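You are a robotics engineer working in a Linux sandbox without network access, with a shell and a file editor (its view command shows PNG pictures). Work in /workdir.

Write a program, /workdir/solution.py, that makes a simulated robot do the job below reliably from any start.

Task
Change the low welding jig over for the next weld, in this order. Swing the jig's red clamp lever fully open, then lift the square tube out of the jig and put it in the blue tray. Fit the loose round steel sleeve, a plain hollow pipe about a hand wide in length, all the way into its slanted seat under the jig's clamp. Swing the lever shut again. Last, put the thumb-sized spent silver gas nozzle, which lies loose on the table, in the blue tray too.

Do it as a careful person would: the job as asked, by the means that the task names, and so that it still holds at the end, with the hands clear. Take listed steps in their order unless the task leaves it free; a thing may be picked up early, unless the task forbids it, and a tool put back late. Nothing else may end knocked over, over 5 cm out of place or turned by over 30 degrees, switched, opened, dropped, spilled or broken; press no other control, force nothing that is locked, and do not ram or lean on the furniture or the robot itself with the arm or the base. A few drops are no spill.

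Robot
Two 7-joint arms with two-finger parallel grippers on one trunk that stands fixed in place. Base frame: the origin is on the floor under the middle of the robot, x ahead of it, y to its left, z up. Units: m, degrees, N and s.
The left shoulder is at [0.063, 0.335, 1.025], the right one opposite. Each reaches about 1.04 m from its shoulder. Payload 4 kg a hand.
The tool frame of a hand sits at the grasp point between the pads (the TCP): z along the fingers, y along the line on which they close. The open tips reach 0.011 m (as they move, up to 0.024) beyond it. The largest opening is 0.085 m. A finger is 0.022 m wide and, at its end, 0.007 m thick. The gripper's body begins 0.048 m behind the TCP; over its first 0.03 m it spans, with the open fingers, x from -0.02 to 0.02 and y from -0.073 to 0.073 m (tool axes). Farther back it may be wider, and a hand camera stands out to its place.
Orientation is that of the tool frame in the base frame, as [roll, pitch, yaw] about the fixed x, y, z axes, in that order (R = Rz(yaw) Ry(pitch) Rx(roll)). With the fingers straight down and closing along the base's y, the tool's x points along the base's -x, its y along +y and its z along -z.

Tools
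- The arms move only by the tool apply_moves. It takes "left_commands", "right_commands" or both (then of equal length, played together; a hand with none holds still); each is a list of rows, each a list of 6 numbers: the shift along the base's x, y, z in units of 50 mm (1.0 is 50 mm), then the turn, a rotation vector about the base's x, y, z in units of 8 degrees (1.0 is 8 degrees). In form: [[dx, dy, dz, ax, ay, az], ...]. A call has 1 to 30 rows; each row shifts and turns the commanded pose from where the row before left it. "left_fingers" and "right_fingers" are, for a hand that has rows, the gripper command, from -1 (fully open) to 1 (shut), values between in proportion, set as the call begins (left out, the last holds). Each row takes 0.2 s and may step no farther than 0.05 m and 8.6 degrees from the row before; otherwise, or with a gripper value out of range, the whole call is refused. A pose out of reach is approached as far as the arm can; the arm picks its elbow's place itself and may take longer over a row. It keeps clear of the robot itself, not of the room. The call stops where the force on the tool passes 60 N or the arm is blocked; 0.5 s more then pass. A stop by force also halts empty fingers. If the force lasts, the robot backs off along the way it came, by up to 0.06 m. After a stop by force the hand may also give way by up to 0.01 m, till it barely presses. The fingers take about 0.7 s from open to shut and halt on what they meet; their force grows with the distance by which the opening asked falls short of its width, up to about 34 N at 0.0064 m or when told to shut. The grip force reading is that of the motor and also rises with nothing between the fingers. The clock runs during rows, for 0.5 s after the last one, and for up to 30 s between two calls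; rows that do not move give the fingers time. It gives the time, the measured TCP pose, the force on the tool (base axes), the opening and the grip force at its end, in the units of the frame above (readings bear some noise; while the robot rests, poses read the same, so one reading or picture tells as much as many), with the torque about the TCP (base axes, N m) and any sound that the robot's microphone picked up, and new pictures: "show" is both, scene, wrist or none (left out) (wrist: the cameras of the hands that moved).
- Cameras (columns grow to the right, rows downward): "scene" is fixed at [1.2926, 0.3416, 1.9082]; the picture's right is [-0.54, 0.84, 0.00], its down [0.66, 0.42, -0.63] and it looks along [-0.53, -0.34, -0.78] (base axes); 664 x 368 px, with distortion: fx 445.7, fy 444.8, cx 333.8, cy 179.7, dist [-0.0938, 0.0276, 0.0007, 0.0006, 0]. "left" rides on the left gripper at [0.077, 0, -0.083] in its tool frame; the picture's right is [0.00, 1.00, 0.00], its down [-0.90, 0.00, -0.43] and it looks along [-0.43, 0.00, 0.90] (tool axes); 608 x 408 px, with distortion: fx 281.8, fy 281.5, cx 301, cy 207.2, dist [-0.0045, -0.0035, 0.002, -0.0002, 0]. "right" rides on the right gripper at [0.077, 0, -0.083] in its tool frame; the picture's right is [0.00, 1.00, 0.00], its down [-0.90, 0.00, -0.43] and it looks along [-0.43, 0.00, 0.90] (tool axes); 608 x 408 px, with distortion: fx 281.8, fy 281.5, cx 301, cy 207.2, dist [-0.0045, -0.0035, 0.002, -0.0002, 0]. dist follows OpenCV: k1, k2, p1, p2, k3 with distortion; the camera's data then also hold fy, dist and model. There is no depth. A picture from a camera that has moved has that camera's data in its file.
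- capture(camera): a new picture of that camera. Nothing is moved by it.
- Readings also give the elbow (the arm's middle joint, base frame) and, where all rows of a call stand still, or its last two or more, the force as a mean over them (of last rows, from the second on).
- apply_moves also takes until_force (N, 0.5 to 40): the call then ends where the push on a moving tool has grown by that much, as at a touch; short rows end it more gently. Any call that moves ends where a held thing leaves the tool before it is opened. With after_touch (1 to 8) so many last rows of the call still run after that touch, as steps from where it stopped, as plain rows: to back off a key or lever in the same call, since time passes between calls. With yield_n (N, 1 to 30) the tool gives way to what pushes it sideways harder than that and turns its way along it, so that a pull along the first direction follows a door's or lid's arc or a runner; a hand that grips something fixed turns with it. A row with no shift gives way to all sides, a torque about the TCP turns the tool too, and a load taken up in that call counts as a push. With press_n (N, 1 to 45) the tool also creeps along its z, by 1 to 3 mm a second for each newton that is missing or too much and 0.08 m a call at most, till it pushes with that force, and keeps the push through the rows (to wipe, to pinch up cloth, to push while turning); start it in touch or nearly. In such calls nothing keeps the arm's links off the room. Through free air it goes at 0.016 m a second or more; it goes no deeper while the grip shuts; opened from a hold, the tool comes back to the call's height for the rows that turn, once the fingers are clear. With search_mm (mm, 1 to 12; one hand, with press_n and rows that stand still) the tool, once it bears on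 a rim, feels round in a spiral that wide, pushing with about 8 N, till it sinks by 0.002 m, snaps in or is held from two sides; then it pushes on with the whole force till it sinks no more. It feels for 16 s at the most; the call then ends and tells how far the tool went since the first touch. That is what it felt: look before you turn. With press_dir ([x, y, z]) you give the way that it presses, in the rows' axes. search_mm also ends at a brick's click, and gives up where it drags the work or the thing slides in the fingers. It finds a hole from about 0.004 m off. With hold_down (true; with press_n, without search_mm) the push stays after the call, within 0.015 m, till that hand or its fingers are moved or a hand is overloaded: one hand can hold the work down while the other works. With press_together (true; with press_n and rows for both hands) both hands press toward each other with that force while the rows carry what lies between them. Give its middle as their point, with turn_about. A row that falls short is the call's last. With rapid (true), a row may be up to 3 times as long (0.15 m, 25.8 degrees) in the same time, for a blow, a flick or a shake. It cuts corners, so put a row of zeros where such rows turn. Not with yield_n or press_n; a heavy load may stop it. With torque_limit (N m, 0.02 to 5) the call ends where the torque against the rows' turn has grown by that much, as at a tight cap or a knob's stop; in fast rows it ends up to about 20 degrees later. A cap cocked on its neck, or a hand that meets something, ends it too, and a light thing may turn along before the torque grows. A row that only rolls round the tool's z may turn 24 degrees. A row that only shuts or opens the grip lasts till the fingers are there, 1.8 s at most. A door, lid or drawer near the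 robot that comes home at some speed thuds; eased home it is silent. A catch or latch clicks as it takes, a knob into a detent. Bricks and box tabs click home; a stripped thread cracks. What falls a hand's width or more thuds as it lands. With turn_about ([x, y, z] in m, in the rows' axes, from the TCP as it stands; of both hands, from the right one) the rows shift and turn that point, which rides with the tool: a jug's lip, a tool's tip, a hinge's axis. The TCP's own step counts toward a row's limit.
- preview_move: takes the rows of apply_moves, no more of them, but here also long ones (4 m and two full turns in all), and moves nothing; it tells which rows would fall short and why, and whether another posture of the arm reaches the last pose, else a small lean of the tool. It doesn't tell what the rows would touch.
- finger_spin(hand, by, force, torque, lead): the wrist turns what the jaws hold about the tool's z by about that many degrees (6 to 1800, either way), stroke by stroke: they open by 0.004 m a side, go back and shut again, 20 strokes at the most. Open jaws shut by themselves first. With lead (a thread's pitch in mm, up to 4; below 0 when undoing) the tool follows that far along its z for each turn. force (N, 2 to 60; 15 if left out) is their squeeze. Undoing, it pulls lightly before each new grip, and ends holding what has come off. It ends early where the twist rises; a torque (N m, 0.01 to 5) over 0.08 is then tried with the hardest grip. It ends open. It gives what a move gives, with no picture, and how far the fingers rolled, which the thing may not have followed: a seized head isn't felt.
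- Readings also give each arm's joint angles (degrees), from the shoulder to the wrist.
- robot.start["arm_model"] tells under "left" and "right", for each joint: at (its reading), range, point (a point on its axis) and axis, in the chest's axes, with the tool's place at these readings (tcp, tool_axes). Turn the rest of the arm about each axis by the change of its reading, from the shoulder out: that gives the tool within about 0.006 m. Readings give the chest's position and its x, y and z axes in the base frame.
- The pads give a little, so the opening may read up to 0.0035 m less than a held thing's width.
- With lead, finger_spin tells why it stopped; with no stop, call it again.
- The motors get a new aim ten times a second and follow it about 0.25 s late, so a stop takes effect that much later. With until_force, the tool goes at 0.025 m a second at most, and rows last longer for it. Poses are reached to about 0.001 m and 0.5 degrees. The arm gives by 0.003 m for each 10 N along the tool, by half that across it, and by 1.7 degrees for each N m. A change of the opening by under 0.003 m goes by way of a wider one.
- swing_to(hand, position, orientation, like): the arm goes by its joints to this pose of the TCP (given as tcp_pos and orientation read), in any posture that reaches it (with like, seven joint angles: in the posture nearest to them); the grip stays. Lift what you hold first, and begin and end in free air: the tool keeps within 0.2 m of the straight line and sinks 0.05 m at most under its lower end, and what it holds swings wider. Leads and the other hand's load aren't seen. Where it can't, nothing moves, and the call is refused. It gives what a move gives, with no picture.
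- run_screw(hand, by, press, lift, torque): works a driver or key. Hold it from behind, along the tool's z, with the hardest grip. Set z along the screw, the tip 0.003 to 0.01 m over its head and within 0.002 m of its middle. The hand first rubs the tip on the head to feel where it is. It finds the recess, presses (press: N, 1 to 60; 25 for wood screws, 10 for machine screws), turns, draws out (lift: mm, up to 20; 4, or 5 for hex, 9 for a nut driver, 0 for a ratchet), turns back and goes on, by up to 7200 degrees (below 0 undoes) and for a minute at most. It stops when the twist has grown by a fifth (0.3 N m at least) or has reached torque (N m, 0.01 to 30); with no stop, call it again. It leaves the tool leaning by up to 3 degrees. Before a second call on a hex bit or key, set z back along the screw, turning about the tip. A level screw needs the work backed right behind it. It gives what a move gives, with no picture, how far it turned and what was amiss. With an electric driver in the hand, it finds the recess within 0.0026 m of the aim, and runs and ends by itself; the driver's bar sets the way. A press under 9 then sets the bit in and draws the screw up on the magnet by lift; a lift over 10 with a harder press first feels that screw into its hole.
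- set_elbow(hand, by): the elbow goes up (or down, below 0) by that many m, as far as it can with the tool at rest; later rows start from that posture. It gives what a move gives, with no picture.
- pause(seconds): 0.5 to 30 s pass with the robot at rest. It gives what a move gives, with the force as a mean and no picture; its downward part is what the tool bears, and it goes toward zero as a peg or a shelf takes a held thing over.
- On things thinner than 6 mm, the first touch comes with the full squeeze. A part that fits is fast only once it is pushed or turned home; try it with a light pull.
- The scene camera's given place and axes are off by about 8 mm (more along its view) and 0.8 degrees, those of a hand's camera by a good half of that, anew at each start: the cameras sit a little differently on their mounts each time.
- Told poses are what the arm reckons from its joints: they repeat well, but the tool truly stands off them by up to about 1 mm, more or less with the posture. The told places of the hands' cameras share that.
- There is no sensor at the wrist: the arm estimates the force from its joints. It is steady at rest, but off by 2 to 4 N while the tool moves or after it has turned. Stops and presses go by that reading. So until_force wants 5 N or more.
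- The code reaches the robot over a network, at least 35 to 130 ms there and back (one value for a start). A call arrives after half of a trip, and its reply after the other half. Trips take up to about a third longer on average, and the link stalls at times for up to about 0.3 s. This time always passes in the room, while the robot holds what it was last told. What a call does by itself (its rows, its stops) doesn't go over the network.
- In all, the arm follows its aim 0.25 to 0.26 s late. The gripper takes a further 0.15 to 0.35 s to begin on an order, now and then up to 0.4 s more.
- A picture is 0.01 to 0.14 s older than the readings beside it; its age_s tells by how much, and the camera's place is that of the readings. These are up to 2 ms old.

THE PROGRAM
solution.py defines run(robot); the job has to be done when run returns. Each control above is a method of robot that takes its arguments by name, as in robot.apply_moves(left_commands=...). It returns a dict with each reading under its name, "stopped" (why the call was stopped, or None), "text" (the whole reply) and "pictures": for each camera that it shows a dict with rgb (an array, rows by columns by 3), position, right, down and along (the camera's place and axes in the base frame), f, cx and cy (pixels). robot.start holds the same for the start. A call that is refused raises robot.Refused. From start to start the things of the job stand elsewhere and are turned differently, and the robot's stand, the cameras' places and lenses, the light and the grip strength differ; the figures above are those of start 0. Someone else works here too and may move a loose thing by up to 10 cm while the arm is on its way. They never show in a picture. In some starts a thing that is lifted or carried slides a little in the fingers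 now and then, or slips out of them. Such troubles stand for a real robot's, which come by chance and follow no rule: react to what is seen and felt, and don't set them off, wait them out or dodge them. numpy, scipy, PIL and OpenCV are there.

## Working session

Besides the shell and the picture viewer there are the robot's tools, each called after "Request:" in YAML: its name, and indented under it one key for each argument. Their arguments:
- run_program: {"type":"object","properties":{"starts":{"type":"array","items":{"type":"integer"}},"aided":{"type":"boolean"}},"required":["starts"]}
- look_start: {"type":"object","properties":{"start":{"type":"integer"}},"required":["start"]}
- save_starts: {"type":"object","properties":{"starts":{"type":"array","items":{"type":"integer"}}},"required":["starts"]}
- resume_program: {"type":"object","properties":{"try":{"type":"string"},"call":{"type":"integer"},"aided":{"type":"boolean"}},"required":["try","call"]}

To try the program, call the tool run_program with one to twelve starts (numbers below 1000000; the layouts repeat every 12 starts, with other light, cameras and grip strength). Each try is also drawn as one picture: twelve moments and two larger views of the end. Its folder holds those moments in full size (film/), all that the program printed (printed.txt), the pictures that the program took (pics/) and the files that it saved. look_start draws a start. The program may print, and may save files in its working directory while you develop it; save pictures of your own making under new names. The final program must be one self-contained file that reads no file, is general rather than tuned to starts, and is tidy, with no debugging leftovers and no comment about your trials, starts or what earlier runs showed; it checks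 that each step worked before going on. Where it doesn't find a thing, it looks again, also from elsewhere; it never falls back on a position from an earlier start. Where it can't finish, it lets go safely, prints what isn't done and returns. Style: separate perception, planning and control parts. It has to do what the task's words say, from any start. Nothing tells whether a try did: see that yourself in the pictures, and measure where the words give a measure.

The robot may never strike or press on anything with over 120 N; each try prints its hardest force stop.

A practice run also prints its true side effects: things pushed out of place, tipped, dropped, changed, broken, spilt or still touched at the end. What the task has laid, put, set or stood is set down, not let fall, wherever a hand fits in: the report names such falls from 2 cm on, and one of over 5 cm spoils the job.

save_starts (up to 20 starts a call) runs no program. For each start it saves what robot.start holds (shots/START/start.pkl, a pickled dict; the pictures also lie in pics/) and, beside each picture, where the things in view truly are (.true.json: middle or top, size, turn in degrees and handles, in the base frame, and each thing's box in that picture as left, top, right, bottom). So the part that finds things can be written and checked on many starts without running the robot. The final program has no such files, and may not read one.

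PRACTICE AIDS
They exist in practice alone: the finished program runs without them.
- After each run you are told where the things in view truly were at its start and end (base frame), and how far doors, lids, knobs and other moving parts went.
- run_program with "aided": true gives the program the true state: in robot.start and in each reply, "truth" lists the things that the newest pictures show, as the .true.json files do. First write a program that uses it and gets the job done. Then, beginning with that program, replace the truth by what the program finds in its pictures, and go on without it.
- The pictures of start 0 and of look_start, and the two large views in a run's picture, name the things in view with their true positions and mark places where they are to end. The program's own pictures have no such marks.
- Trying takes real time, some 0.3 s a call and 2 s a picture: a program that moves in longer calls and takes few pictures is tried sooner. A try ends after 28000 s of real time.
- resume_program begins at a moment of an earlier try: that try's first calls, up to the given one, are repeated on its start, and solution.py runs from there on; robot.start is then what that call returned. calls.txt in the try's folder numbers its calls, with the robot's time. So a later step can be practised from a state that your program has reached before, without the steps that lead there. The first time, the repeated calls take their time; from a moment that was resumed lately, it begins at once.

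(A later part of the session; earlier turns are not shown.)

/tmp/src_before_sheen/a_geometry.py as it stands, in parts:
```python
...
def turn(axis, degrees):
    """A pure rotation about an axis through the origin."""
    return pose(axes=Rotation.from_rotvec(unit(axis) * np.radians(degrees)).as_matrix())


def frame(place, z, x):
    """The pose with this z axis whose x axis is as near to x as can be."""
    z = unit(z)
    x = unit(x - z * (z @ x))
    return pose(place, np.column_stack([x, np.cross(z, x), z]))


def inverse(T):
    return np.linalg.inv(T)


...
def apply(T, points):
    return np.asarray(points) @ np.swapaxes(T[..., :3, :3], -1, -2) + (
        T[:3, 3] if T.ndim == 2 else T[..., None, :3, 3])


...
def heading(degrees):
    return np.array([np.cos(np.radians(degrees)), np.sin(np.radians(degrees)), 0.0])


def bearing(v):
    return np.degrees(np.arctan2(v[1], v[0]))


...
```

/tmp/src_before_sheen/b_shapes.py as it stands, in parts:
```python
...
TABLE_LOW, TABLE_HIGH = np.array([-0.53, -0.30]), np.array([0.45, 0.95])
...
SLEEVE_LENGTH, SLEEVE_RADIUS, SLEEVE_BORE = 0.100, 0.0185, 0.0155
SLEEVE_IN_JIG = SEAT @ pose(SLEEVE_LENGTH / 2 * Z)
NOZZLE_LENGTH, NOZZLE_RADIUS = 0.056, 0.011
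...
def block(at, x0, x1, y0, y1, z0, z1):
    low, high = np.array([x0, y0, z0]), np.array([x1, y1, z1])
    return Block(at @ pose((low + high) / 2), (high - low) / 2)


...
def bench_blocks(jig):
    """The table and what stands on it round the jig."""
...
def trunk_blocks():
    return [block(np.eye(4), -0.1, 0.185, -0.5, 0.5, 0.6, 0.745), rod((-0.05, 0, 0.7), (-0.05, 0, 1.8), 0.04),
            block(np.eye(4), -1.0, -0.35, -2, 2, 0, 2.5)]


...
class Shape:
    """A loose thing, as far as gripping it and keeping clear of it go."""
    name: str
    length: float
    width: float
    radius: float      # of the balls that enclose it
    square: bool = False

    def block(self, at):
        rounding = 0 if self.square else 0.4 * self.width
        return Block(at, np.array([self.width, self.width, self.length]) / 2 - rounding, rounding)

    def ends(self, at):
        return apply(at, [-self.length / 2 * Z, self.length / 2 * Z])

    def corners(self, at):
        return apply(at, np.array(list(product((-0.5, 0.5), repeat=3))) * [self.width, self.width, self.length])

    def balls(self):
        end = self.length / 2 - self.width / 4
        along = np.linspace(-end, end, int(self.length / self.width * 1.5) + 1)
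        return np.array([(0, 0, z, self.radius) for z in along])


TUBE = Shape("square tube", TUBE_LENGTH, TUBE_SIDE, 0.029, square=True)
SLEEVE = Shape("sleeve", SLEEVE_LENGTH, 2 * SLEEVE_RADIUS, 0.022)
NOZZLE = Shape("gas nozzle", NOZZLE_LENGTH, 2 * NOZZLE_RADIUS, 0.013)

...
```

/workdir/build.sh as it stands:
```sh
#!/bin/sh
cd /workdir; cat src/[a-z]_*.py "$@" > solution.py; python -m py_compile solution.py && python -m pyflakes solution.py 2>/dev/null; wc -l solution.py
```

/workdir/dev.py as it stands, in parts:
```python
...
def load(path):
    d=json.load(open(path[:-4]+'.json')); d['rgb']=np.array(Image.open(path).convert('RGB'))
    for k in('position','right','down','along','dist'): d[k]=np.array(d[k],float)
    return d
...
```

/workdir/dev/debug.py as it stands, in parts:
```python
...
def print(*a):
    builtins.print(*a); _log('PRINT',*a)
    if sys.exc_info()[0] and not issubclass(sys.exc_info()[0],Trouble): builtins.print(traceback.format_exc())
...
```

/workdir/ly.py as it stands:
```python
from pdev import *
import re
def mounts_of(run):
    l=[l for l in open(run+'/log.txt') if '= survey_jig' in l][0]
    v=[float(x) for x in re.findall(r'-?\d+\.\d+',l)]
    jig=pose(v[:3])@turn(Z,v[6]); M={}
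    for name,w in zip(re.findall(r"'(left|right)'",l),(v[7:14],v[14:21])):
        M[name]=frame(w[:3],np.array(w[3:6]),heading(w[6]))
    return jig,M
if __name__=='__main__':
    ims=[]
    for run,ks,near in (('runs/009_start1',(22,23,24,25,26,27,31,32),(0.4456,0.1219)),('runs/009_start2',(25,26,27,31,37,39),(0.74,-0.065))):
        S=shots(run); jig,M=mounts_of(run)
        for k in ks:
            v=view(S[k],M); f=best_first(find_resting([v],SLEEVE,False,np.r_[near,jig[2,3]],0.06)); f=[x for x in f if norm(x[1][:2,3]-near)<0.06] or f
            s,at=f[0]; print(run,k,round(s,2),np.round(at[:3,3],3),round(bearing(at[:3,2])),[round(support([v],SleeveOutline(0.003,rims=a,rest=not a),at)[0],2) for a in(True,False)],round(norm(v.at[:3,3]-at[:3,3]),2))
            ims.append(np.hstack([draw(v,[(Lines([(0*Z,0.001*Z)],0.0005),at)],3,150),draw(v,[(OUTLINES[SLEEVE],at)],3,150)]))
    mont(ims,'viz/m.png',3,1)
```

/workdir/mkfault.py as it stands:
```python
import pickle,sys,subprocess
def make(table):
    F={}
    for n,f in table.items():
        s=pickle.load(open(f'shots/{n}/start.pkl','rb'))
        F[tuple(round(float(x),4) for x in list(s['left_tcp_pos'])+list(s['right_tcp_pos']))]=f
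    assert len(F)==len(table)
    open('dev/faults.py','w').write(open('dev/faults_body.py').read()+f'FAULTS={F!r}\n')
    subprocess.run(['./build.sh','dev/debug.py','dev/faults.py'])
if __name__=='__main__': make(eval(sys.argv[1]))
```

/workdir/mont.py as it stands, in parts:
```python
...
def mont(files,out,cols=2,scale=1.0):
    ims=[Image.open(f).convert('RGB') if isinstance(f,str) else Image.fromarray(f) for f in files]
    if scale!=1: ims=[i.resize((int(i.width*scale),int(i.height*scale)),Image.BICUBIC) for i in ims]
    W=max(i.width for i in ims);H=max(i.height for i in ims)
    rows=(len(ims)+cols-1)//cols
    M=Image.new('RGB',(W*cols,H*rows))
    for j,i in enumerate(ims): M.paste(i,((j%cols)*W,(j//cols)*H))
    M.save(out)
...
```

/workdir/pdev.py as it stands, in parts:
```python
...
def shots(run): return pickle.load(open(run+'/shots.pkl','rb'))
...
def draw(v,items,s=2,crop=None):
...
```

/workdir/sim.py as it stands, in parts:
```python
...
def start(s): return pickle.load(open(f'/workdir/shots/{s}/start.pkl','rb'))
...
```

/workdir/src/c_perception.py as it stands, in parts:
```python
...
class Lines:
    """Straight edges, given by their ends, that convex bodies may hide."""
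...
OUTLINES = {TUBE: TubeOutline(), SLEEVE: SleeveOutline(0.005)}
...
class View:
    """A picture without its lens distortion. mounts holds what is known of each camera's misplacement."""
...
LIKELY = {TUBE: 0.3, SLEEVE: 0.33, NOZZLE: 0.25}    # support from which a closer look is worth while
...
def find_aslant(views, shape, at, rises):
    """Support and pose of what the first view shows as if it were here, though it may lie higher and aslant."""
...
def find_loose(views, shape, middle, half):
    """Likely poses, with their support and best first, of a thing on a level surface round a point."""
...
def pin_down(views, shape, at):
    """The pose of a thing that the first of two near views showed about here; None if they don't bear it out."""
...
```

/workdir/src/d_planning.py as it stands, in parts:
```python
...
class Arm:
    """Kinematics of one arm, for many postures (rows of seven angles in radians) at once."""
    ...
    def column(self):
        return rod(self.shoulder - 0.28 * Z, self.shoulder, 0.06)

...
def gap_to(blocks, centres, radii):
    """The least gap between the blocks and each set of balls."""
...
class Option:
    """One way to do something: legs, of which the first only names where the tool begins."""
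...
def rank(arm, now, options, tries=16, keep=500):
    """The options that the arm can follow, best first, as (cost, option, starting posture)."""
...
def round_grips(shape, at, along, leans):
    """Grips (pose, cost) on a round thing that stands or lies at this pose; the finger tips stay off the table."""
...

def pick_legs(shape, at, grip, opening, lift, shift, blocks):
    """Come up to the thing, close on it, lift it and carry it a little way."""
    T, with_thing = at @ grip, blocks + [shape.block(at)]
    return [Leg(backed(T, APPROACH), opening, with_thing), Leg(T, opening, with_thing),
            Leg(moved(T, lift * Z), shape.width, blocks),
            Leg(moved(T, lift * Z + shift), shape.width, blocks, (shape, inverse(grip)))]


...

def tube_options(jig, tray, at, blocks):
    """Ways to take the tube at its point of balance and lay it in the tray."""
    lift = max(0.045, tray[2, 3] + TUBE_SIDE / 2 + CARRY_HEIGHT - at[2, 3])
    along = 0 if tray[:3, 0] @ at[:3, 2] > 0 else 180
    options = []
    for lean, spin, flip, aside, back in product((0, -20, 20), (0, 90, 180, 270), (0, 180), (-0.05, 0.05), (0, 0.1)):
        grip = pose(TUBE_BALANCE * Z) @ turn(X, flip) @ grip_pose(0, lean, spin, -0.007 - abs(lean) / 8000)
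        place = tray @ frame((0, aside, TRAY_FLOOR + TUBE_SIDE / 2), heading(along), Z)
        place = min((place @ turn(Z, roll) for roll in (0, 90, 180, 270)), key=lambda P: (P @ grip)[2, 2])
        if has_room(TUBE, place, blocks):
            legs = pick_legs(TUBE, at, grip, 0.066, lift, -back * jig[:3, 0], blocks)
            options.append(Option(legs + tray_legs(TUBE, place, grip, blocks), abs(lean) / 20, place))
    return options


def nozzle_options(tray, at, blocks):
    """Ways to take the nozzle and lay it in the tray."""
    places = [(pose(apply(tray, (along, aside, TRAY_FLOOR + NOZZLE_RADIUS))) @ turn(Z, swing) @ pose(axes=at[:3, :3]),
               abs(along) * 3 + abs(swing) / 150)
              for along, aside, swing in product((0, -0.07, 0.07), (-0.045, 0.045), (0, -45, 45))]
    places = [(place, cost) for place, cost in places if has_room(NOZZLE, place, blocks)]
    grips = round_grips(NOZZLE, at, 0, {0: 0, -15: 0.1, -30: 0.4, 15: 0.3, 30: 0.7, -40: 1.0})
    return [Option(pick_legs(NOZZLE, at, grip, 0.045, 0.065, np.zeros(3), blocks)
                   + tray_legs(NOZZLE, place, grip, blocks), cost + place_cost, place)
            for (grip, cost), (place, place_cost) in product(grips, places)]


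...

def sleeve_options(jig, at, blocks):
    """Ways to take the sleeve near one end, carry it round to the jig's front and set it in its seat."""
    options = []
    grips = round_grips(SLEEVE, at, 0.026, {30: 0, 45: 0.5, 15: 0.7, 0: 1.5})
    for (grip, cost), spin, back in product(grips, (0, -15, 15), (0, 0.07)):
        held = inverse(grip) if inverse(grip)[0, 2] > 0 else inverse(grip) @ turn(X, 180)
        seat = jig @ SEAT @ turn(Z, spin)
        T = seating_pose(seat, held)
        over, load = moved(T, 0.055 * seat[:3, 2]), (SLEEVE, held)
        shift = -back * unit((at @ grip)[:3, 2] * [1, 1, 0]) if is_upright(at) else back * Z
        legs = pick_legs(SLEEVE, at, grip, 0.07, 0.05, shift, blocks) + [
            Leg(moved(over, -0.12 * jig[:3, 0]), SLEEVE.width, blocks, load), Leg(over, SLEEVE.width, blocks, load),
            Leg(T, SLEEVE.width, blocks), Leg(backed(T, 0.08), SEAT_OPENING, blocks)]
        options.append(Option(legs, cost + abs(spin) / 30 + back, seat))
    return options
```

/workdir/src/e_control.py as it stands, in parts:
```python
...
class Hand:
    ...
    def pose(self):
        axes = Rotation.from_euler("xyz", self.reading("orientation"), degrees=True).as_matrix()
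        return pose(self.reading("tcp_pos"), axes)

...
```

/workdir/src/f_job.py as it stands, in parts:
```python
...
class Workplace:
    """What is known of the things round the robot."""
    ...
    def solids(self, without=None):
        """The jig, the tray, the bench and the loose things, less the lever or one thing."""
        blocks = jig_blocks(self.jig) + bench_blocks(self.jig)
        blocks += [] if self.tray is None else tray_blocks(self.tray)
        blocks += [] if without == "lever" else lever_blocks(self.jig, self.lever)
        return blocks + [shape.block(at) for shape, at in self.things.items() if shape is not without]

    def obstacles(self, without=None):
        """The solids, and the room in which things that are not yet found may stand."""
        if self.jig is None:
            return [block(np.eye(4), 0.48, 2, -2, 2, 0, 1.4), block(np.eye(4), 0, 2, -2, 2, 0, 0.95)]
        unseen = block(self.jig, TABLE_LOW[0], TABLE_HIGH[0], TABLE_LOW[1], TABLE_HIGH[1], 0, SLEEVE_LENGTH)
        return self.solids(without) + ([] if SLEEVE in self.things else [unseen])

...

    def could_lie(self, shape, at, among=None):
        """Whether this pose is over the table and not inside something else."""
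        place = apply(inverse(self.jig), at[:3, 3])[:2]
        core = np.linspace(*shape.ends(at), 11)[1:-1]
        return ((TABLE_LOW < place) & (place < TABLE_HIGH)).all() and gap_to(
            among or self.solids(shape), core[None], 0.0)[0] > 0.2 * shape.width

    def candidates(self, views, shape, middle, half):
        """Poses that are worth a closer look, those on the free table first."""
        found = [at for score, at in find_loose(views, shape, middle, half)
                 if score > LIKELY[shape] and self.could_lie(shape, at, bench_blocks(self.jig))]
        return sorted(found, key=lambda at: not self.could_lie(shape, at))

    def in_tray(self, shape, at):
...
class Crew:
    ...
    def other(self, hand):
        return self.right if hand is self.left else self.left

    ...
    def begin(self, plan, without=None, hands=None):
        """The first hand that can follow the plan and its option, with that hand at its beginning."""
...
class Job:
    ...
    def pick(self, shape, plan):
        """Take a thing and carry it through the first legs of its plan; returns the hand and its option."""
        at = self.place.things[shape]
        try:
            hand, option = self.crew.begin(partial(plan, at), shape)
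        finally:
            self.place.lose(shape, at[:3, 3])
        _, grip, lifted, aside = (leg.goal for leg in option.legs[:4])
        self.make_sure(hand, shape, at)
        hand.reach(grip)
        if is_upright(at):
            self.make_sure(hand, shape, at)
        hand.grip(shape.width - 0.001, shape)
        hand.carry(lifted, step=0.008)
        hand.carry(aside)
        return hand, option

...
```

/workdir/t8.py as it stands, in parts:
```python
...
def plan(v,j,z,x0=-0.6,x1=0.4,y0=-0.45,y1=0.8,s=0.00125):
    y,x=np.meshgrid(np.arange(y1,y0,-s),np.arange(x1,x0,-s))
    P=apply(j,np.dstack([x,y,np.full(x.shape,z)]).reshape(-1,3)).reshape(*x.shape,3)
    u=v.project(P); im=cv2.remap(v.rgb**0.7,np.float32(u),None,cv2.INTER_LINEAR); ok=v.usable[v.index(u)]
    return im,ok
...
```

```bash
cd /workdir; cat summ.py ins.py lv.py; python summ.py 011 2>&1 | cut -c1-220 | head -40; python ins.py 011 | cut -c1-200; python lv.py 011 | cut -c1-200
```

```text
import sys,re,glob,numpy as np
for run in sorted(sum((glob.glob(f'runs/{a}*') for a in sys.argv[1:]),[])):
    L=open(run+'/log.txt').read().split('\n')
    g=lambda k:[l for l in L if k in l]
    num=lambda l:[float(x) for x in re.findall(r'-?\d+\.\d+',l)]
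    H=np.array([num(l)[:6] for l in g('= sleeve_in_hand')])
    foot=(H[:,:3]-0.05*H[:,3:6])*1000 if len(H) else np.zeros((1,3))
    few=[int(l.split()[2]) for l in g('= rank')]
    print(run[5:],'feels',len(g('insert/feel')),'foot',np.round(foot[:,[0,2]]-[-65.8,36.0],1).tolist(),'lever',[l.split()[2][:4] for l in g('= lever_angle')],'trayNone',len(g('= find_tray None')),'still',''.join(l.split()[2][0] for l in g('= is_still_at')),'pins',len(g('= pin_down')),'ref',len(g('REFUSED')),'minrank',sorted(few)[:3],'noway',len(g('joint_way None')),'sd',len(g('set_down/feel')))
    for l in g('PRINT Tr')+g('PRINT Not'): print('    ',l[:200])
import sys,re,glob,json,numpy as np
from scipy.spatial.transform import Rotation as R
sys.path.insert(0,'.')
num=lambda l:[float(x) for x in re.findall(r'-?\d+\.\d+',l)]
def truejig(n):
    for f in glob.glob(f'shots/{n%12}/**/*scene*.true.json',recursive=True):
        d=json.load(open(f)); d=d if isinstance(d,list) else d.get('things',d)
        for t in d:
            if t['name']=='jig clamp lever': return np.array(t['centre'])
a=np.radians(40.7); axis=np.array([0,np.sin(a),np.cos(a)]); down=np.array([0,np.cos(a),-np.sin(a)])
for run in sorted(sum((glob.glob(f'runs/{a}*') for a in sys.argv[1:]),[])):
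    try: L=open(run+'/log.txt').read().split('\n')
    except: continue
    n=int(run.split('start')[1]); tj=truejig(n); seat=np.array([tj[0],tj[1]+0.0345,0.705+0.0797])
    sj=[num(l)[:3] for l in L if '= survey_jig' in l]
    err=(np.array(sj[0])-[tj[0],tj[1],0.705])*1000 if sj else 0
    out=[];prev=''
    for l in L:
        if '= sleeve_in_hand' in l: h=num(l)[:6]; foot=np.array(h[:3])-0.05*np.array(h[3:])
        if 'insert/feel' in l and 'insert/feel' not in prev:
            v=num(l); M=R.from_euler('xyz',v[4:7],degrees=True).as_matrix(); p=np.array(v[1:4])+M@foot-seat; ax=M@np.array(h[3:])
            out.append(f"[x{p[0]*1000:+.1f} d{p@down*1000:+.1f} h{p@axis*1000:+.1f} tilt{np.degrees(ax[0]):+.1f},{np.degrees(ax@down):+.1f}]")
        prev=l
    print(run[5:],np.round(err,1),' '.join(out))
import sys,re,glob,numpy as np
num=lambda l:[float(x) for x in re.findall(r'-?\d+\.\d+',l)]
for run in sorted(sum((glob.glob(f'runs/{a}*') for a in sys.argv[1:]),[])):
    L=[l for l in open(run+'/log.txt').read().split('\n') if ' t ' in l and 'q [' in l or 'lever_angle' in l and '=' in l]
    out=[];prev=None
    for l in L:
        if '= lever_angle' in l: out.append(f"a{num(l)[0]:.1f}" if 'None' not in l else 'aNone'); continue
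        v=num(l)
        if '/grip/fingers' in l: out.append(l.split('/')[0][:7]+l.split()[1]+str(np.round((np.array(v[1:4])-prev[1:4])*1000).astype(int).tolist()).replace(' ',''))
        if l.startswith('swing_lever/move'): out.append('F%.0f'%np.linalg.norm(v[7:10]))
        prev=np.array(v)
    print(run[5:].replace('_start',' '),' '.join(out))
011_start1 feels 0 foot [[-0.2, 0.3]] lever ['0.00', '53.1'] trayNone 0 still TTT pins 2 ref 1 minrank [61, 86, 346] noway 0 sd 1
     PRINT Trouble with 'fit the sleeve into its seat': the sleeve left the fingers
     PRINT Trouble with 'fit the sleeve into its seat': the sleeve was not found
     PRINT Not done: fit the sleeve into its seat; swing the lever shut; put the gas nozzle in the tray
011_start12 feels 2 foot [[0.9, 0.4], [1.5, -0.1], [1.9, 0.9]] lever ['0.08', '54.0', '54.0', '0.05'] trayNone 0 still TTTT pins 2 ref 0 minrank [63, 75, 87] noway 0 sd 2
011_start16 feels 2 foot [[2.3, 1.1], [1.9, 0.7], [2.3, 1.3]] lever ['1.15', '54.0', '54.6', '0.42'] trayNone 0 still TTTT pins 2 ref 0 minrank [42, 73, 85] noway 0 sd 2
011_start2 feels 2 foot [[1.5, 10.1], [1.0, 10.5], [0.9, 10.6]] lever ['-0.0', '54.4', '54.7', '-0.1'] trayNone 0 still TTTTT pins 3 ref 2 minrank [74, 75, 78] noway 0 sd 2
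     PRINT Trouble with 'fit the sleeve into its seat': the sleeve left the fingers
011_start3 feels 2 foot [[1.4, 0.9], [1.4, 1.0], [1.6, 0.6]] lever ['-0.6', '53.2', '53.7', '-0.5'] trayNone 0 still TTTTTT pins 3 ref 2 minrank [73, 79, 173] noway 0 sd 2
     PRINT Trouble with 'fit the sleeve into its seat': the sleeve left the fingers
011_start5 feels 2 foot [[1.4, -1.0], [1.5, 8.4], [1.0, 9.0], [1.3, 9.8]] lever ['-0.2', '54.1', '54.5', '-0.3'] trayNone 0 still TTTTT pins 3 ref 2 minrank [77, 91, 126] noway 0 sd 2
     PRINT Trouble with 'fit the sleeve into its seat': the sleeve left the fingers
011_start6 feels 2 foot [[1.6, 1.5], [1.3, 0.7], [1.2, 0.6]] lever ['-0.6', '53.0', '53.1', '-0.1'] trayNone 0 still TTTT pins 3 ref 3 minrank [0, 0, 77] noway 0 sd 2
     PRINT Trouble with 'put the gas nozzle in the tray': no hand found a clear way
011_start7 feels 2 foot [[1.8, -0.1], [2.0, -0.2], [2.2, 0.0]] lever ['2.48', '55.8', '55.6', '2.88'] trayNone 0 still TTTT pins 6 ref 2 minrank [0, 0, 0] noway 0 sd 1
     PRINT Trouble with 'put the gas nozzle in the tray': the gas nozzle left the fingers
     PRINT Trouble with 'put the gas nozzle in the tray': no hand found a clear way
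     PRINT Trouble with 'put the gas nozzle in the tray': no hand found a clear way
     PRINT Trouble with 'put the gas nozzle in the tray': no hand found a clear way
     PRINT Trouble with 'put the gas nozzle in the tray': no hand found a clear way
     PRINT Not done: put the gas nozzle in the tray
011_start1 [-0.2 -0.6 -1.3] 
011_start12 [-0.4 -0.2  0.2] [x-0.6 d-6.0 h+1.7 tilt-0.0,-0.0]
011_start16 [0.2 0.8 0.8] [x-0.4 d-5.2 h+2.7 tilt-0.2,-0.3]
011_start2 [-0.1 -0.1  0.4] [x-1.0 d-7.8 h+1.6 tilt-0.2,+0.1]
011_start3 [-0.6 -1.  -0.4] [x-1.0 d-6.5 h+0.5 tilt-0.1,+0.2]
011_start5 [ 0.5 -0.2 -0.3] [x-0.6 d-5.0 h+2.5 tilt-0.2,+0.0]
011_start6 [-1.6 -0.6 -0.9] [x-1.3 d-6.6 h+0.0 tilt-0.2,+0.2]
011_start7 [0.5 0.1 0.4] [x+0.4 d-6.1 h+2.1 tilt-0.2,+0.1]
011 1 a0.0 swing_lr[0,1,0] F9 a53.1 stow_tul[0,0,0] fit_slel[1,0,0]
011 12 a0.1 swing_lr[0,1,0] F4 a54.1 stow_tul[0,0,1] fit_slel[0,0,1] a54.0 swing_lr[0,0,0] F4 a0.1 stow_nol[0,0,0]
011 16 a1.2 swing_lr[0,-2,0] F4 a54.1 stow_tul[0,0,0] fit_slel[0,0,0] a54.6 swing_lr[0,-1,-1] F10 a0.4 stow_nol[0,0,1]
011 2 a-0.1 swing_lr[0,0,0] F8 a54.5 stow_tul[0,-1,0] fit_slel[-1,0,0] fit_slel[0,0,1] a54.8 swing_lr[0,1,1] F5 a-0.2 stow_nol[0,0,0]
011 3 a-0.6 swing_lr[0,1,0] F6 a53.2 stow_tul[0,0,-1] fit_slel[0,1,0] fit_slel[0,0,0] a53.8 swing_lr[0,1,1] F7 a-0.5 stow_nol[0,0,0]
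011 5 a-0.3 swing_lr[0,0,0] F4 a54.2 stow_tul[0,0,1] fit_slel[0,-1,0] fit_slel[0,0,0] a54.6 swing_lr[0,0,0] F4 a-0.3 stow_nol[0,0,0]
011 6 a-0.6 swing_lr[0,0,0] F5 a53.0 stow_tul[0,0,0] fit_slel[0,0,0] a53.2 swing_lr[0,1,1] F3 a-0.2 stow_nol[0,0,0]
011 7 a2.5 swing_lr[0,-3,0] F4 a55.9 stow_tul[0,0,0] fit_slel[0,0,0] a55.7 swing_lr[0,-2,-2] F9 a2.9 stow_nol[0,0,0]
```

```bash
cd /workdir; cp -r src /tmp/src_011; cat > cover.py <<'E'
import pickle,json,sys,time,glob
import numpy as np
G={}
exec(''.join(open(f).read() for f in sorted(glob.glob('src/[a-z]_*.py'))),G); globals().update({k:v for k,v in G.items() if not k.startswith('__')})
def world(n):
    s=pickle.load(open(f'shots/{n}/start.pkl','rb')); T={}
    for f in glob.glob(f'shots/{n}/pics/*.true.json'):
        d=json.load(open(f)); d=d if isinstance(d,list) else d.get('things',d)
        for t in d: T[t['name']]=t
    W=Workplace(); c=T['jig clamp lever']['centre']; W.jig=pose((c[0],c[1],0.705)); t=T['tube tray']
    W.tray=pose((*t['centre'][:2],0.705))@turn(Z,t['yaw']); W.lever=55
    W.things[TUBE]=W.tray@frame((0,0.05,0.024),X,Z)
    return s,W,T
def plans(s,W,plan,without):
    for name,q in (('left',(-53,-11,13,111,-52,93,104)),('right',(53,-11,-13,111,52,93,-104))):
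        arm=Arm(s,name); other=Arm(s,'right' if name=='left' else 'left')
        blocks=W.obstacles(without)+trunk_blocks()+[other.column()]
        if rank(arm,np.radians(q),plan(blocks)): return name
    return None
if __name__=='__main__':
    what=sys.argv[1]; rng=np.random.default_rng(int(sys.argv[2])); ok=0; N=int(sys.argv[3])
    for i in range(N):
        n=i%12; s,W,T=world(n); shape=NOZZLE if what=='nozzle' else SLEEVE
        while True:
            d=np.sqrt(rng.uniform(0.04,1))*0.1*heading(rng.uniform(0,360)); yaw=rng.uniform(0,180)
            if what=='nozzle': at=frame(apply(W.jig,(-0.078,0.257,0.011))+d,heading(yaw if i%2 else -19),Z); W.things[SLEEVE]=W.jig@SLEEVE_IN_JIG; W.lever=0
            else:
                c=np.array(T['round sleeve']['centre']) if 'round sleeve' in T else None
                if c is None: break
                at=pose(np.r_[c[:2],0.755]+d) if what=='up' else frame(np.r_[c[:2],0.7235]+d,heading(yaw),Z)
            b=shape.balls(); gap=gap_to([x for x in W.solids(shape) if x.at[2,3]>0.709],apply(at,b[:,:3])[None],b[:,3])[0]
            if gap>0.002 and W.could_lie(shape,at): break
        if what!='nozzle' and c is None: continue
        W.things[shape]=at; out=None
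        for opening in getattr(shape,'openings',[None]):
            extra=() if opening is None else (opening,)
            out=plans(s,W,partial(nozzle_options,W.tray,at,*extra) if what=='nozzle' else partial(sleeve_options,W.jig,at,*extra),shape)
            if out: break
        ok+=out is not None
        if out is None: print(n,np.round(at[:2,3]-W.jig[:2,3],3),round(bearing(at[:3,2])),'gap',round(gap,3),flush=True)
    print(what,ok,'of',N)
E
(timeout 550 python cover.py nozzle 0 72 > /tmp/c1.txt 2>&1 &) ; timeout 550 python cover.py up 0 72 > /tmp/c2.txt 2>&1; sleep 20; cat /tmp/c1.txt /tmp/c2.txt
```

```text
3 [-0.137  0.31 ] 179 gap 0.021
9 [-0.082  0.333] 44 gap 0.015
5 [-0.059  0.159] 87 gap 0.004
6 [-0.132  0.32 ] -19 gap 0.004
11 [-0.082  0.327] 28 gap 0.01
nozzle 67 of 72
up 72 of 72
```

```bash
cd /workdir; python - <<'E'
def sub(p,pairs):
    s=open(p).read()
    for a,b in pairs:
        assert s.count(a)==1,(p,a,s.count(a)); s=s.replace(a,b)
    open(p,'w').write(s)
sub('src/b_shapes.py',[
('''    radius: float      # of the balls that enclose it
''','''    radius: float      # of the balls that enclose it
    opening: float     # of the fingers as they come up to it, where there is room
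'''),
('TUBE_SIDE, 0.029, square=True)','TUBE_SIDE, 0.029, 0.066, square=True)'),
('2 * SLEEVE_RADIUS, 0.022)','2 * SLEEVE_RADIUS, 0.022, 0.07)'),
('2 * NOZZLE_RADIUS, 0.013)','2 * NOZZLE_RADIUS, 0.013, 0.045)'),
])
sub('src/d_planning.py',[
('''def pick_legs(shape, at, grip, opening, lift, shift, blocks):
    """Come up to the thing, close on it, lift it and carry it a little way."""
    T, with_thing = at @ grip, blocks + [shape.block(at)]
''','''def pick_legs(shape, at, grip, tight, lift, shift, blocks):
    """Come up to the thing, close on it, lift it and carry it a little way. In a tight spot the fingers open less."""
    T, with_thing = at @ grip, blocks + [shape.block(at)]
    opening = shape.width + 0.01 if tight else shape.opening
'''),
('def tube_options(jig, tray, at, blocks):','def tube_options(jig, tray, at, tight, blocks):'),
('pick_legs(TUBE, at, grip, 0.066, lift','pick_legs(TUBE, at, grip, tight, lift'),
('''def nozzle_options(tray, at, blocks):
    """Ways to take the nozzle and lay it in the tray."""''','''def nozzle_options(tray, at, tight, blocks):
    """Ways to take the nozzle, in a tight spot also off its middle, and lay it in the tray."""'''),
('''    grips = round_grips(NOZZLE, at, 0, {0: 0, -15: 0.1, -30: 0.4, 15: 0.3, 30: 0.7, -40: 1.0})
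    return [Option(pick_legs(NOZZLE, at, grip, 0.045, 0.065''','''    grips = [(grip, cost + 40 * abs(along)) for along in ((0, -0.015, 0.015) if tight else (0,))
             for grip, cost in round_grips(NOZZLE, at, along, {0: 0, -15: 0.1, -30: 0.4, 15: 0.3, 30: 0.7, -40: 1.0})]
    return [Option(pick_legs(NOZZLE, at, grip, tight, 0.065'''),
('def sleeve_options(jig, at, blocks):','def sleeve_options(jig, at, tight, blocks):'),
('pick_legs(SLEEVE, at, grip, 0.07, 0.05','pick_legs(SLEEVE, at, grip, tight, 0.05'),
])
sub('src/f_job.py',[
('''        try:
            hand, option = self.crew.begin(partial(plan, at), shape)
        finally:
''','''        try:
            hand, option = self.crew.begin(partial(plan, at, False), shape)
        except NoWay:
            hand, option = self.crew.begin(partial(plan, at, True), shape)
        finally:
'''),
('''    def could_lie(self, shape, at, among=None):
        """Whether this pose is over the table and not inside something else."""
        place = apply(inverse(self.jig), at[:3, 3])[:2]
        core = np.linspace(*shape.ends(at), 11)[1:-1]
        return ((TABLE_LOW < place) & (place < TABLE_HIGH)).all() and gap_to(
            among or self.solids(shape), core[None], 0.0)[0] > 0.2 * shape.width

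    def candidates(self, views, shape, middle, half):
        """Poses that are worth a closer look, those on the free table first."""
        found = [at for score, at in find_loose(views, shape, middle, half)
                 if score > LIKELY[shape] and self.could_lie(shape, at, bench_blocks(self.jig))]
        return sorted(found, key=lambda at: not self.could_lie(shape, at))
''','''    def free_share(self, shape, at, blocks):
        """How much of a thing's length would be over the table and outside the blocks at this pose."""
        place = apply(inverse(self.jig), at[:3, 3])[:2]
        core = np.linspace(*shape.ends(at), 11)[1:-1]
        over_table = ((TABLE_LOW < place) & (place < TABLE_HIGH)).all()
        return over_table * np.mean(gap_to(blocks, core[:, None], 0.0) > 0.2 * shape.width)

    def could_lie(self, shape, at):
        return self.free_share(shape, at, self.solids(shape)) == 1

    def candidates(self, views, shape, middle, half):
        """Poses that are worth a closer look: those on the free table first, then those that may lean on something."""
        found = [at for score, at in find_loose(views, shape, middle, half)
                 if score > LIKELY[shape] and self.free_share(shape, at, bench_blocks(self.jig)) > 0.3]
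        return sorted(found, key=lambda at: not self.could_lie(shape, at))
'''),
])
E
sed -i "s/for opening in getattr(shape,'openings',\[None\]):/for opening in (False,True):/" cover.py
(timeout 550 python cover.py nozzle 0 72 > /tmp/c1.txt 2>&1 &) ; timeout 550 python cover.py lying 0 72 > /tmp/c2.txt 2>&1; sleep 15; cat /tmp/c1.txt /tmp/c2.txt
```

```text
5 [-0.059  0.159] 87 gap 0.004
nozzle 71 of 72
1 [-0.307 -0.279] 98 gap 0.02
10 [-0.33  -0.234] 168 gap 0.013
0 [-0.339 -0.215] 172 gap 0.034
8 [-0.338 -0.27 ] 120 gap 0.036
8 [-0.322 -0.253] 25 gap 0.013
9 [-0.301 -0.213] 177 gap 0.004
lying 66 of 72
```

```bash
cd /workdir; cat > ly4.py <<'E'
from ly3 import *
run='runs/011_start1'; S=shots(run); W,M=world(run)
V=lambda k:View(S[k]['pic'],S[k]['camera'],M,S[k]['width'])
v=V(22); mid=np.array([0.4561,-0.1423,W.table])
c=W.candidates([v],SLEEVE,mid,0.2)
for at in c: print(np.round(at[:3,3],3),np.round(at[:3,2],2),W.free_share(SLEEVE,at,bench_blocks(W.jig)))
for k in (23,29,30):
    vs=[v,V(k)]
    s,a=find_aslant(vs,SLEEVE,c[0],np.arange(0,0.11,0.005)); print(k,round(s,2),np.round(a[:3,3],3),np.round(a[:3,2],2),W.free_share(SLEEVE,a,W.solids(SLEEVE)))
    p=pin_down(vs,SLEEVE,c[0]); print('  pin',None if p is None else (np.round(p[:3,3],3),np.round(p[:3,2],2),W.could_lie(SLEEVE,p)))
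mont([draw(x,[(OUTLINES[SLEEVE],a)],3,200) for x in vs]+[draw(x,[(Lines([(0*Z,0.001*Z)],0.0005),a)],3,200) for x in vs],'viz/m.png',2,1)
E
python ly4.py
```

```text
[ 0.471 -0.199  0.722] [-0.94  0.35  0.  ] 0.8888888888888888
23 0.37 [ 0.467 -0.186  0.756] [-0.93  0.36  0.02] 1.0
  pin (array([ 0.479, -0.196,  0.722]), array([-0.96,  0.27,  0.  ]), np.False_)
29 0.35 [ 0.471 -0.198  0.724] [-0.94  0.33 -0.08] 0.8888888888888888
  pin (array([ 0.47 , -0.196,  0.722]), array([-0.96,  0.3 ,  0.  ]), np.False_)
30 0.46 [ 0.472 -0.193  0.742] [-0.91  0.24 -0.34] 1.0
  pin (array([ 0.472, -0.193,  0.742]), array([-0.91,  0.24, -0.34]), np.True_)
```

```bash
cd /workdir; awk 'length>120{print FILENAME": "FNR": "length}' src/*.py; python mkfault.py "{1:('drop','sleeve',2,0.3),7:('drop','nozzle',2,0.4),4:('drop','tube',1,0.5),9:('drop','nozzle',0,1.0),10:('drop','sleeve',0,1.0),11:('off','nozzle',(-0.02,-0.02,0),True)}"
```

```text
1994 solution.py
```

Request:
run_program:
  starts: [1,7,4,9,10,11]

```text
start 1: the program ran to its end; ended at 404 s after 144 calls; force stops 0; side effects: none; picture: runs/012_start1/film.png
truly, at the start (base frame, m): jig clamp lever middle [0.736, -0.072, 0.947], turned to -0.0 degrees (shut 0.0, open 55.0); square tube middle [0.736, 0.111, 0.817], turned -90.0 degrees; tube tray middle [0.324, 0.304, 0.72], turned -95.0 degrees; round sleeve middle [0.439, -0.273, 0.755], turned -22.0 degrees; sleeve seat top [0.736, -0.039, 0.786], turned -90.0 degrees; spent gas nozzle middle [0.658, 0.185, 0.715], turned -109.0 degrees; right spatter screen middle [0.816, -0.214, 1.041], turned 180.0 degrees; jig clamp arm middle [0.736, -0.034, 0.873], turned to 0.0 degrees (shut -1.0, open 97.0); nut middle [0.514, 0.032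, 0.709], turned -80.0 degrees; wire offcut middle [0.572, 0.182, 0.707], turned -90.0 degrees; wire offcut middle [0.577, 0.099, 0.707], turned -90.0 degrees; wire offcut middle [0.567, -0.014, 0.707], turned -90.0 degrees
truly, at the end (base frame, m): jig clamp lever middle [0.736, -0.113, 0.925], turned to 55.0 degrees (shut 0.0, open 55.0); square tube middle [0.369, 0.299, 0.729], turned -95.0 degrees; tube tray middle [0.324, 0.304, 0.72], turned -95.0 degrees; round sleeve middle [0.478, -0.187, 0.743], turned 0.0 degrees; sleeve seat top [0.736, -0.039, 0.786], turned -90.0 degrees; spent gas nozzle middle [0.658, 0.185, 0.715], turned -109.0 degrees
truly, parts that move: jig clamp lever turns from 0 (shut) to 55 (open) degrees: -0 at the start, -0 to 55 on the way, 55 at the end; jig clamp arm turns from -1 (shut) to 97 (open) degrees: 0 at the start, 0 to 95 on the way, 95 at the end; torch trigger turns from 0 (shut) to 8 (open) degrees: -0 at the start, -0 to -0 on the way, -0 at the end; side clamp lever turns from 0 (shut) to 110 (open) degrees: -0 at the start, -0 to -0 on the way, -0 at the end; side clamp ram slides from -1 (shut) to 51 (open) mm: -0 at the start, -0 to -0 on the way, -0 at the end
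fault: ('drop', 'sleeve', 2, 0.3)
Trouble with 'fit the sleeve into its seat': the sleeve left the fingers
Trouble with 'fit the sleeve into its seat': no hand found a clear way
Trouble with 'fit the sleeve into its seat': no hand found a clear way
Trouble with 'fit the sleeve into its seat': no hand found a clear way
Trouble with 'fit the sleeve into its seat': no hand found a clear way
Not done: fit the sleeve into its seat; swing the lever shut; put the gas nozzle in the tray

start 7: the program ran to its end; ended at 429 s after 191 calls; force stops 0; side effects: none; picture: runs/012_start7/film.png
truly, at the start (base frame, m): jig clamp lever middle [0.836, -0.122, 0.947], turned to -0.0 degrees (shut 0.0, open 55.0); square tube middle [0.836, 0.06, 0.817], turned -90.0 degrees; tube tray middle [0.458, 0.258, 0.72], turned 93.0 degrees; round sleeve middle [0.474, -0.048, 0.755], turned -27.0 degrees; sleeve seat top [0.836, -0.089, 0.786], turned -90.0 degrees; spent gas nozzle middle [0.758, 0.135, 0.715], turned -109.0 degrees
truly, at the end (base frame, m): jig clamp lever middle [0.836, -0.122, 0.947], turned to 0.0 degrees (shut 0.0, open 55.0); square tube middle [0.507, 0.271, 0.729], turned -88.0 degrees; tube tray middle [0.458, 0.258, 0.72], turned 93.0 degrees; round sleeve middle [0.836, -0.055, 0.823], turned -33.0 degrees; sleeve seat top [0.836, -0.089, 0.786], turned -90.0 degrees; spent gas nozzle middle [0.411, 0.268, 0.719], turned -130.0 degrees
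truly, parts that move: jig clamp lever turns from 0 (shut) to 55 (open) degrees: -0 at the start, -0 to 55 on the way, 0 at the end; jig clamp arm turns from -1 (shut) to 97 (open) degrees: 0 at the start, 0 to 95 on the way, -0 at the end; side clamp ram slides from -1 (shut) to 51 (open) mm: -0 at the start, -0 to -0 on the way, -0 at the end; side clamp lever turns from 0 (shut) to 110 (open) degrees: -0 at the start, -0 to -0 on the way, -0 at the end; torch trigger turns from 0 (shut) to 8 (open) degrees: -0 at the start, -0 to -0 on the way, -0 at the end
fault: ('drop', 'nozzle', 2, 0.4)
Trouble with 'put the gas nozzle in the tray': the gas nozzle left the fingers
The jig is changed over.

start 4: the program ran to its end; ended at 381 s after 168 calls; force stops 0; side effects: none; picture: runs/012_start4/film.png
truly, at the start (base frame, m): jig clamp lever middle [0.836, -0.072, 0.947], turned to -0.0 degrees (shut 0.0, open 55.0); square tube middle [0.836, 0.11, 0.817], turned -90.0 degrees; tube tray middle [0.439, 0.198, 0.72], turned 82.0 degrees; round sleeve middle [0.452, -0.057, 0.755], turned 117.0 degrees; sleeve seat top [0.836, -0.039, 0.786], turned -90.0 degrees; spent gas nozzle middle [0.758, 0.185, 0.715], turned -109.0 degrees
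truly, at the end (base frame, m): jig clamp lever middle [0.836, -0.072, 0.947], turned to -0.0 degrees (shut 0.0, open 55.0); square tube middle [0.488, 0.187, 0.729], turned -99.0 degrees; tube tray middle [0.439, 0.198, 0.72], turned 82.0 degrees; round sleeve middle [0.835, -0.005, 0.823], turned 105.0 degrees; sleeve seat top [0.836, -0.039, 0.786], turned -90.0 degrees; spent gas nozzle middle [0.384, 0.133, 0.719], turned -63.0 degrees
truly, parts that move: jig clamp lever turns from 0 (shut) to 55 (open) degrees: -0 at the start, -0 to 55 on the way, -0 at the end; jig clamp arm turns from -1 (shut) to 97 (open) degrees: 0 at the start, 0 to 95 on the way, -0 at the end; side clamp lever turns from 0 (shut) to 110 (open) degrees: -0 at the start, -0 to -0 on the way, -0 at the end; torch trigger turns from 0 (shut) to 8 (open) degrees: -0 at the start, -0 to -0 on the way, -0 at the end; side clamp ram slides from -1 (shut) to 51 (open) mm: -0 at the start, -0 to -0 on the way, -0 at the end
fault: ('drop', 'tube', 1, 0.5)
The jig is changed over.

start 9: the program ran to its end; ended at 428 s after 192 calls; force stops 0; side effects: none; picture: runs/012_start9/film.png
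truly, at the start (base frame, m): jig clamp lever middle [0.836, -0.172, 0.947], turned to -0.0 degrees (shut 0.0, open 55.0); square tube middle [0.836, 0.01, 0.817], turned -90.0 degrees; tube tray middle [0.46, 0.12, 0.72], turned -90.0 degrees; round sleeve middle [0.498, -0.309, 0.755], turned -46.0 degrees; sleeve seat top [0.836, -0.139, 0.786], turned -90.0 degrees; spent gas nozzle middle [0.758, 0.085, 0.715], turned -109.0 degrees; right spatter screen middle [0.916, -0.314, 1.041], turned 180.0 degrees; side clamp ram middle [0.746, -0.6, 0.837], slid to -0.0 (shut -0.001, open 0.051)
truly, at the end (base frame, m): jig clamp lever middle [0.836, -0.172, 0.947], turned to -0.0 degrees (shut 0.0, open 55.0); square tube middle [0.412, 0.12, 0.729], turned -90.0 degrees; tube tray middle [0.46, 0.12, 0.72], turned -90.0 degrees; round sleeve middle [0.835, -0.105, 0.823], turned 10.0 degrees; sleeve seat top [0.836, -0.139, 0.786], turned -90.0 degrees; spent gas nozzle middle [0.508, 0.118, 0.719], turned -108.0 degrees
truly, parts that move: jig clamp lever turns from 0 (shut) to 55 (open) degrees: -0 at the start, -0 to 55 on the way, -0 at the end; side clamp ram slides from -1 (shut) to 51 (open) mm: -0 at the start, -0 to -0 on the way, -0 at the end; jig clamp arm turns from -1 (shut) to 97 (open) degrees: 0 at the start, 0 to 95 on the way, -0 at the end; side clamp lever turns from 0 (shut) to 110 (open) degrees: -0 at the start, -0 to -0 on the way, -0 at the end; torch trigger turns from 0 (shut) to 8 (open) degrees: -0 at the start, -0 to -0 on the way, -0 at the end
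fault: ('drop', 'nozzle', 0, 1.0)
Trouble with 'put the gas nozzle in the tray': the gas nozzle left the fingers
The jig is changed over.

start 10: the program ran to its end; ended at 437 s after 188 calls; force stops 0; side effects: none; picture: runs/012_start10/film.png
truly, at the start (base frame, m): jig clamp lever middle [0.836, -0.072, 0.947], turned to -0.0 degrees (shut 0.0, open 55.0); square tube middle [0.836, 0.11, 0.817], turned -90.0 degrees; tube tray middle [0.46, 0.22, 0.72], turned -90.0 degrees; round sleeve middle [0.451, -0.26, 0.755], turned -28.0 degrees; sleeve seat top [0.836, -0.039, 0.786], turned -90.0 degrees; spent gas nozzle middle [0.758, 0.185, 0.715], turned -109.0 degrees
truly, at the end (base frame, m): jig clamp lever middle [0.836, -0.072, 0.947], turned to 0.0 degrees (shut 0.0, open 55.0); square tube middle [0.511, 0.223, 0.729], turned -90.0 degrees; tube tray middle [0.46, 0.22, 0.72], turned -90.0 degrees; round sleeve middle [0.836, -0.005, 0.823], turned 41.0 degrees; sleeve seat top [0.836, -0.039, 0.786], turned -90.0 degrees; spent gas nozzle middle [0.416, 0.153, 0.719], turned -63.0 degrees
truly, parts that move: jig clamp lever turns from 0 (shut) to 55 (open) degrees: -0 at the start, -0 to 55 on the way, 0 at the end; jig clamp arm turns from -1 (shut) to 97 (open) degrees: 0 at the start, -0.1 to 95 on the way, -0 at the end; side clamp lever turns from 0 (shut) to 110 (open) degrees: -0 at the start, -0 to -0 on the way, -0 at the end; torch trigger turns from 0 (shut) to 8 (open) degrees: -0 at the start, -0 to -0 on the way, -0 at the end; side clamp ram slides from -1 (shut) to 51 (open) mm: -0 at the start, -0 to -0 on the way, -0 at the end
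fault: ('drop', 'sleeve', 0, 1.0)
Trouble with 'fit the sleeve into its seat': the sleeve left the fingers
The jig is changed over.

start 11: the program ran to its end; ended at 410 s after 182 calls; force stops 0; side effects: none; picture: runs/012_start11/film.png
truly, at the start (base frame, m): jig clamp lever middle [0.786, -0.222, 0.947], turned to -0.0 degrees (shut 0.0, open 55.0); square tube middle [0.786, -0.04, 0.817], turned -90.0 degrees; tube tray middle [0.382, 0.128, 0.72], turned -85.0 degrees; round sleeve middle [0.316, -0.252, 0.755], turned 120.0 degrees; sleeve seat top [0.786, -0.189, 0.786], turned -90.0 degrees; spent gas nozzle middle [0.708, 0.035, 0.715], turned -109.0 degrees; wire offcut middle [0.622, 0.032, 0.707], turned -90.0 degrees; jig clamp arm middle [0.786, -0.185, 0.873], turned to 0.0 degrees (shut -1.0, open 97.0); wire offcut middle [0.627, -0.051, 0.707], turned -90.0 degrees; right spatter screen middle [0.866, -0.364, 1.041], turned 180.0 degrees; nut middle [0.564, -0.118, 0.709], turned -80.0 degrees; welded bracket middle [0.677, 0.224, 0.725], turned -125.0 degrees; wire offcut middle [0.617, -0.164, 0.707], turned -90.0 degrees
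truly, at the end (base frame, m): jig clamp lever middle [0.786, -0.222, 0.947], turned to 0.0 degrees (shut 0.0, open 55.0); square tube middle [0.432, 0.134, 0.729], turned -85.0 degrees; tube tray middle [0.382, 0.128, 0.72], turned -85.0 degrees; round sleeve middle [0.786, -0.155, 0.823], turned -138.0 degrees; sleeve seat top [0.786, -0.189, 0.786], turned -90.0 degrees; spent gas nozzle middle [0.338, 0.127, 0.719], turned 139.0 degrees
truly, parts that move: jig clamp lever turns from 0 (shut) to 55 (open) degrees: -0 at the start, -0 to 55 on the way, 0 at the end; jig clamp arm turns from -1 (shut) to 97 (open) degrees: 0 at the start, 0 to 95 on the way, -0 at the end; side clamp ram slides from -1 (shut) to 51 (open) mm: -0 at the start, -0 to -0 on the way, -0 at the end; side clamp lever turns from 0 (shut) to 110 (open) degrees: -0 at the start, -0 to -0 on the way, -0 at the end; torch trigger turns from 0 (shut) to 8 (open) degrees: -0 at the start, -0 to -0 on the way, -0 at the end
fault: ('off', 'nozzle', (-0.02, -0.02, 0), True)
Trouble with 'put the gas nozzle in the tray': the left fingers shut to 0.000 m instead of 0.021 m
The jig is changed over.
```

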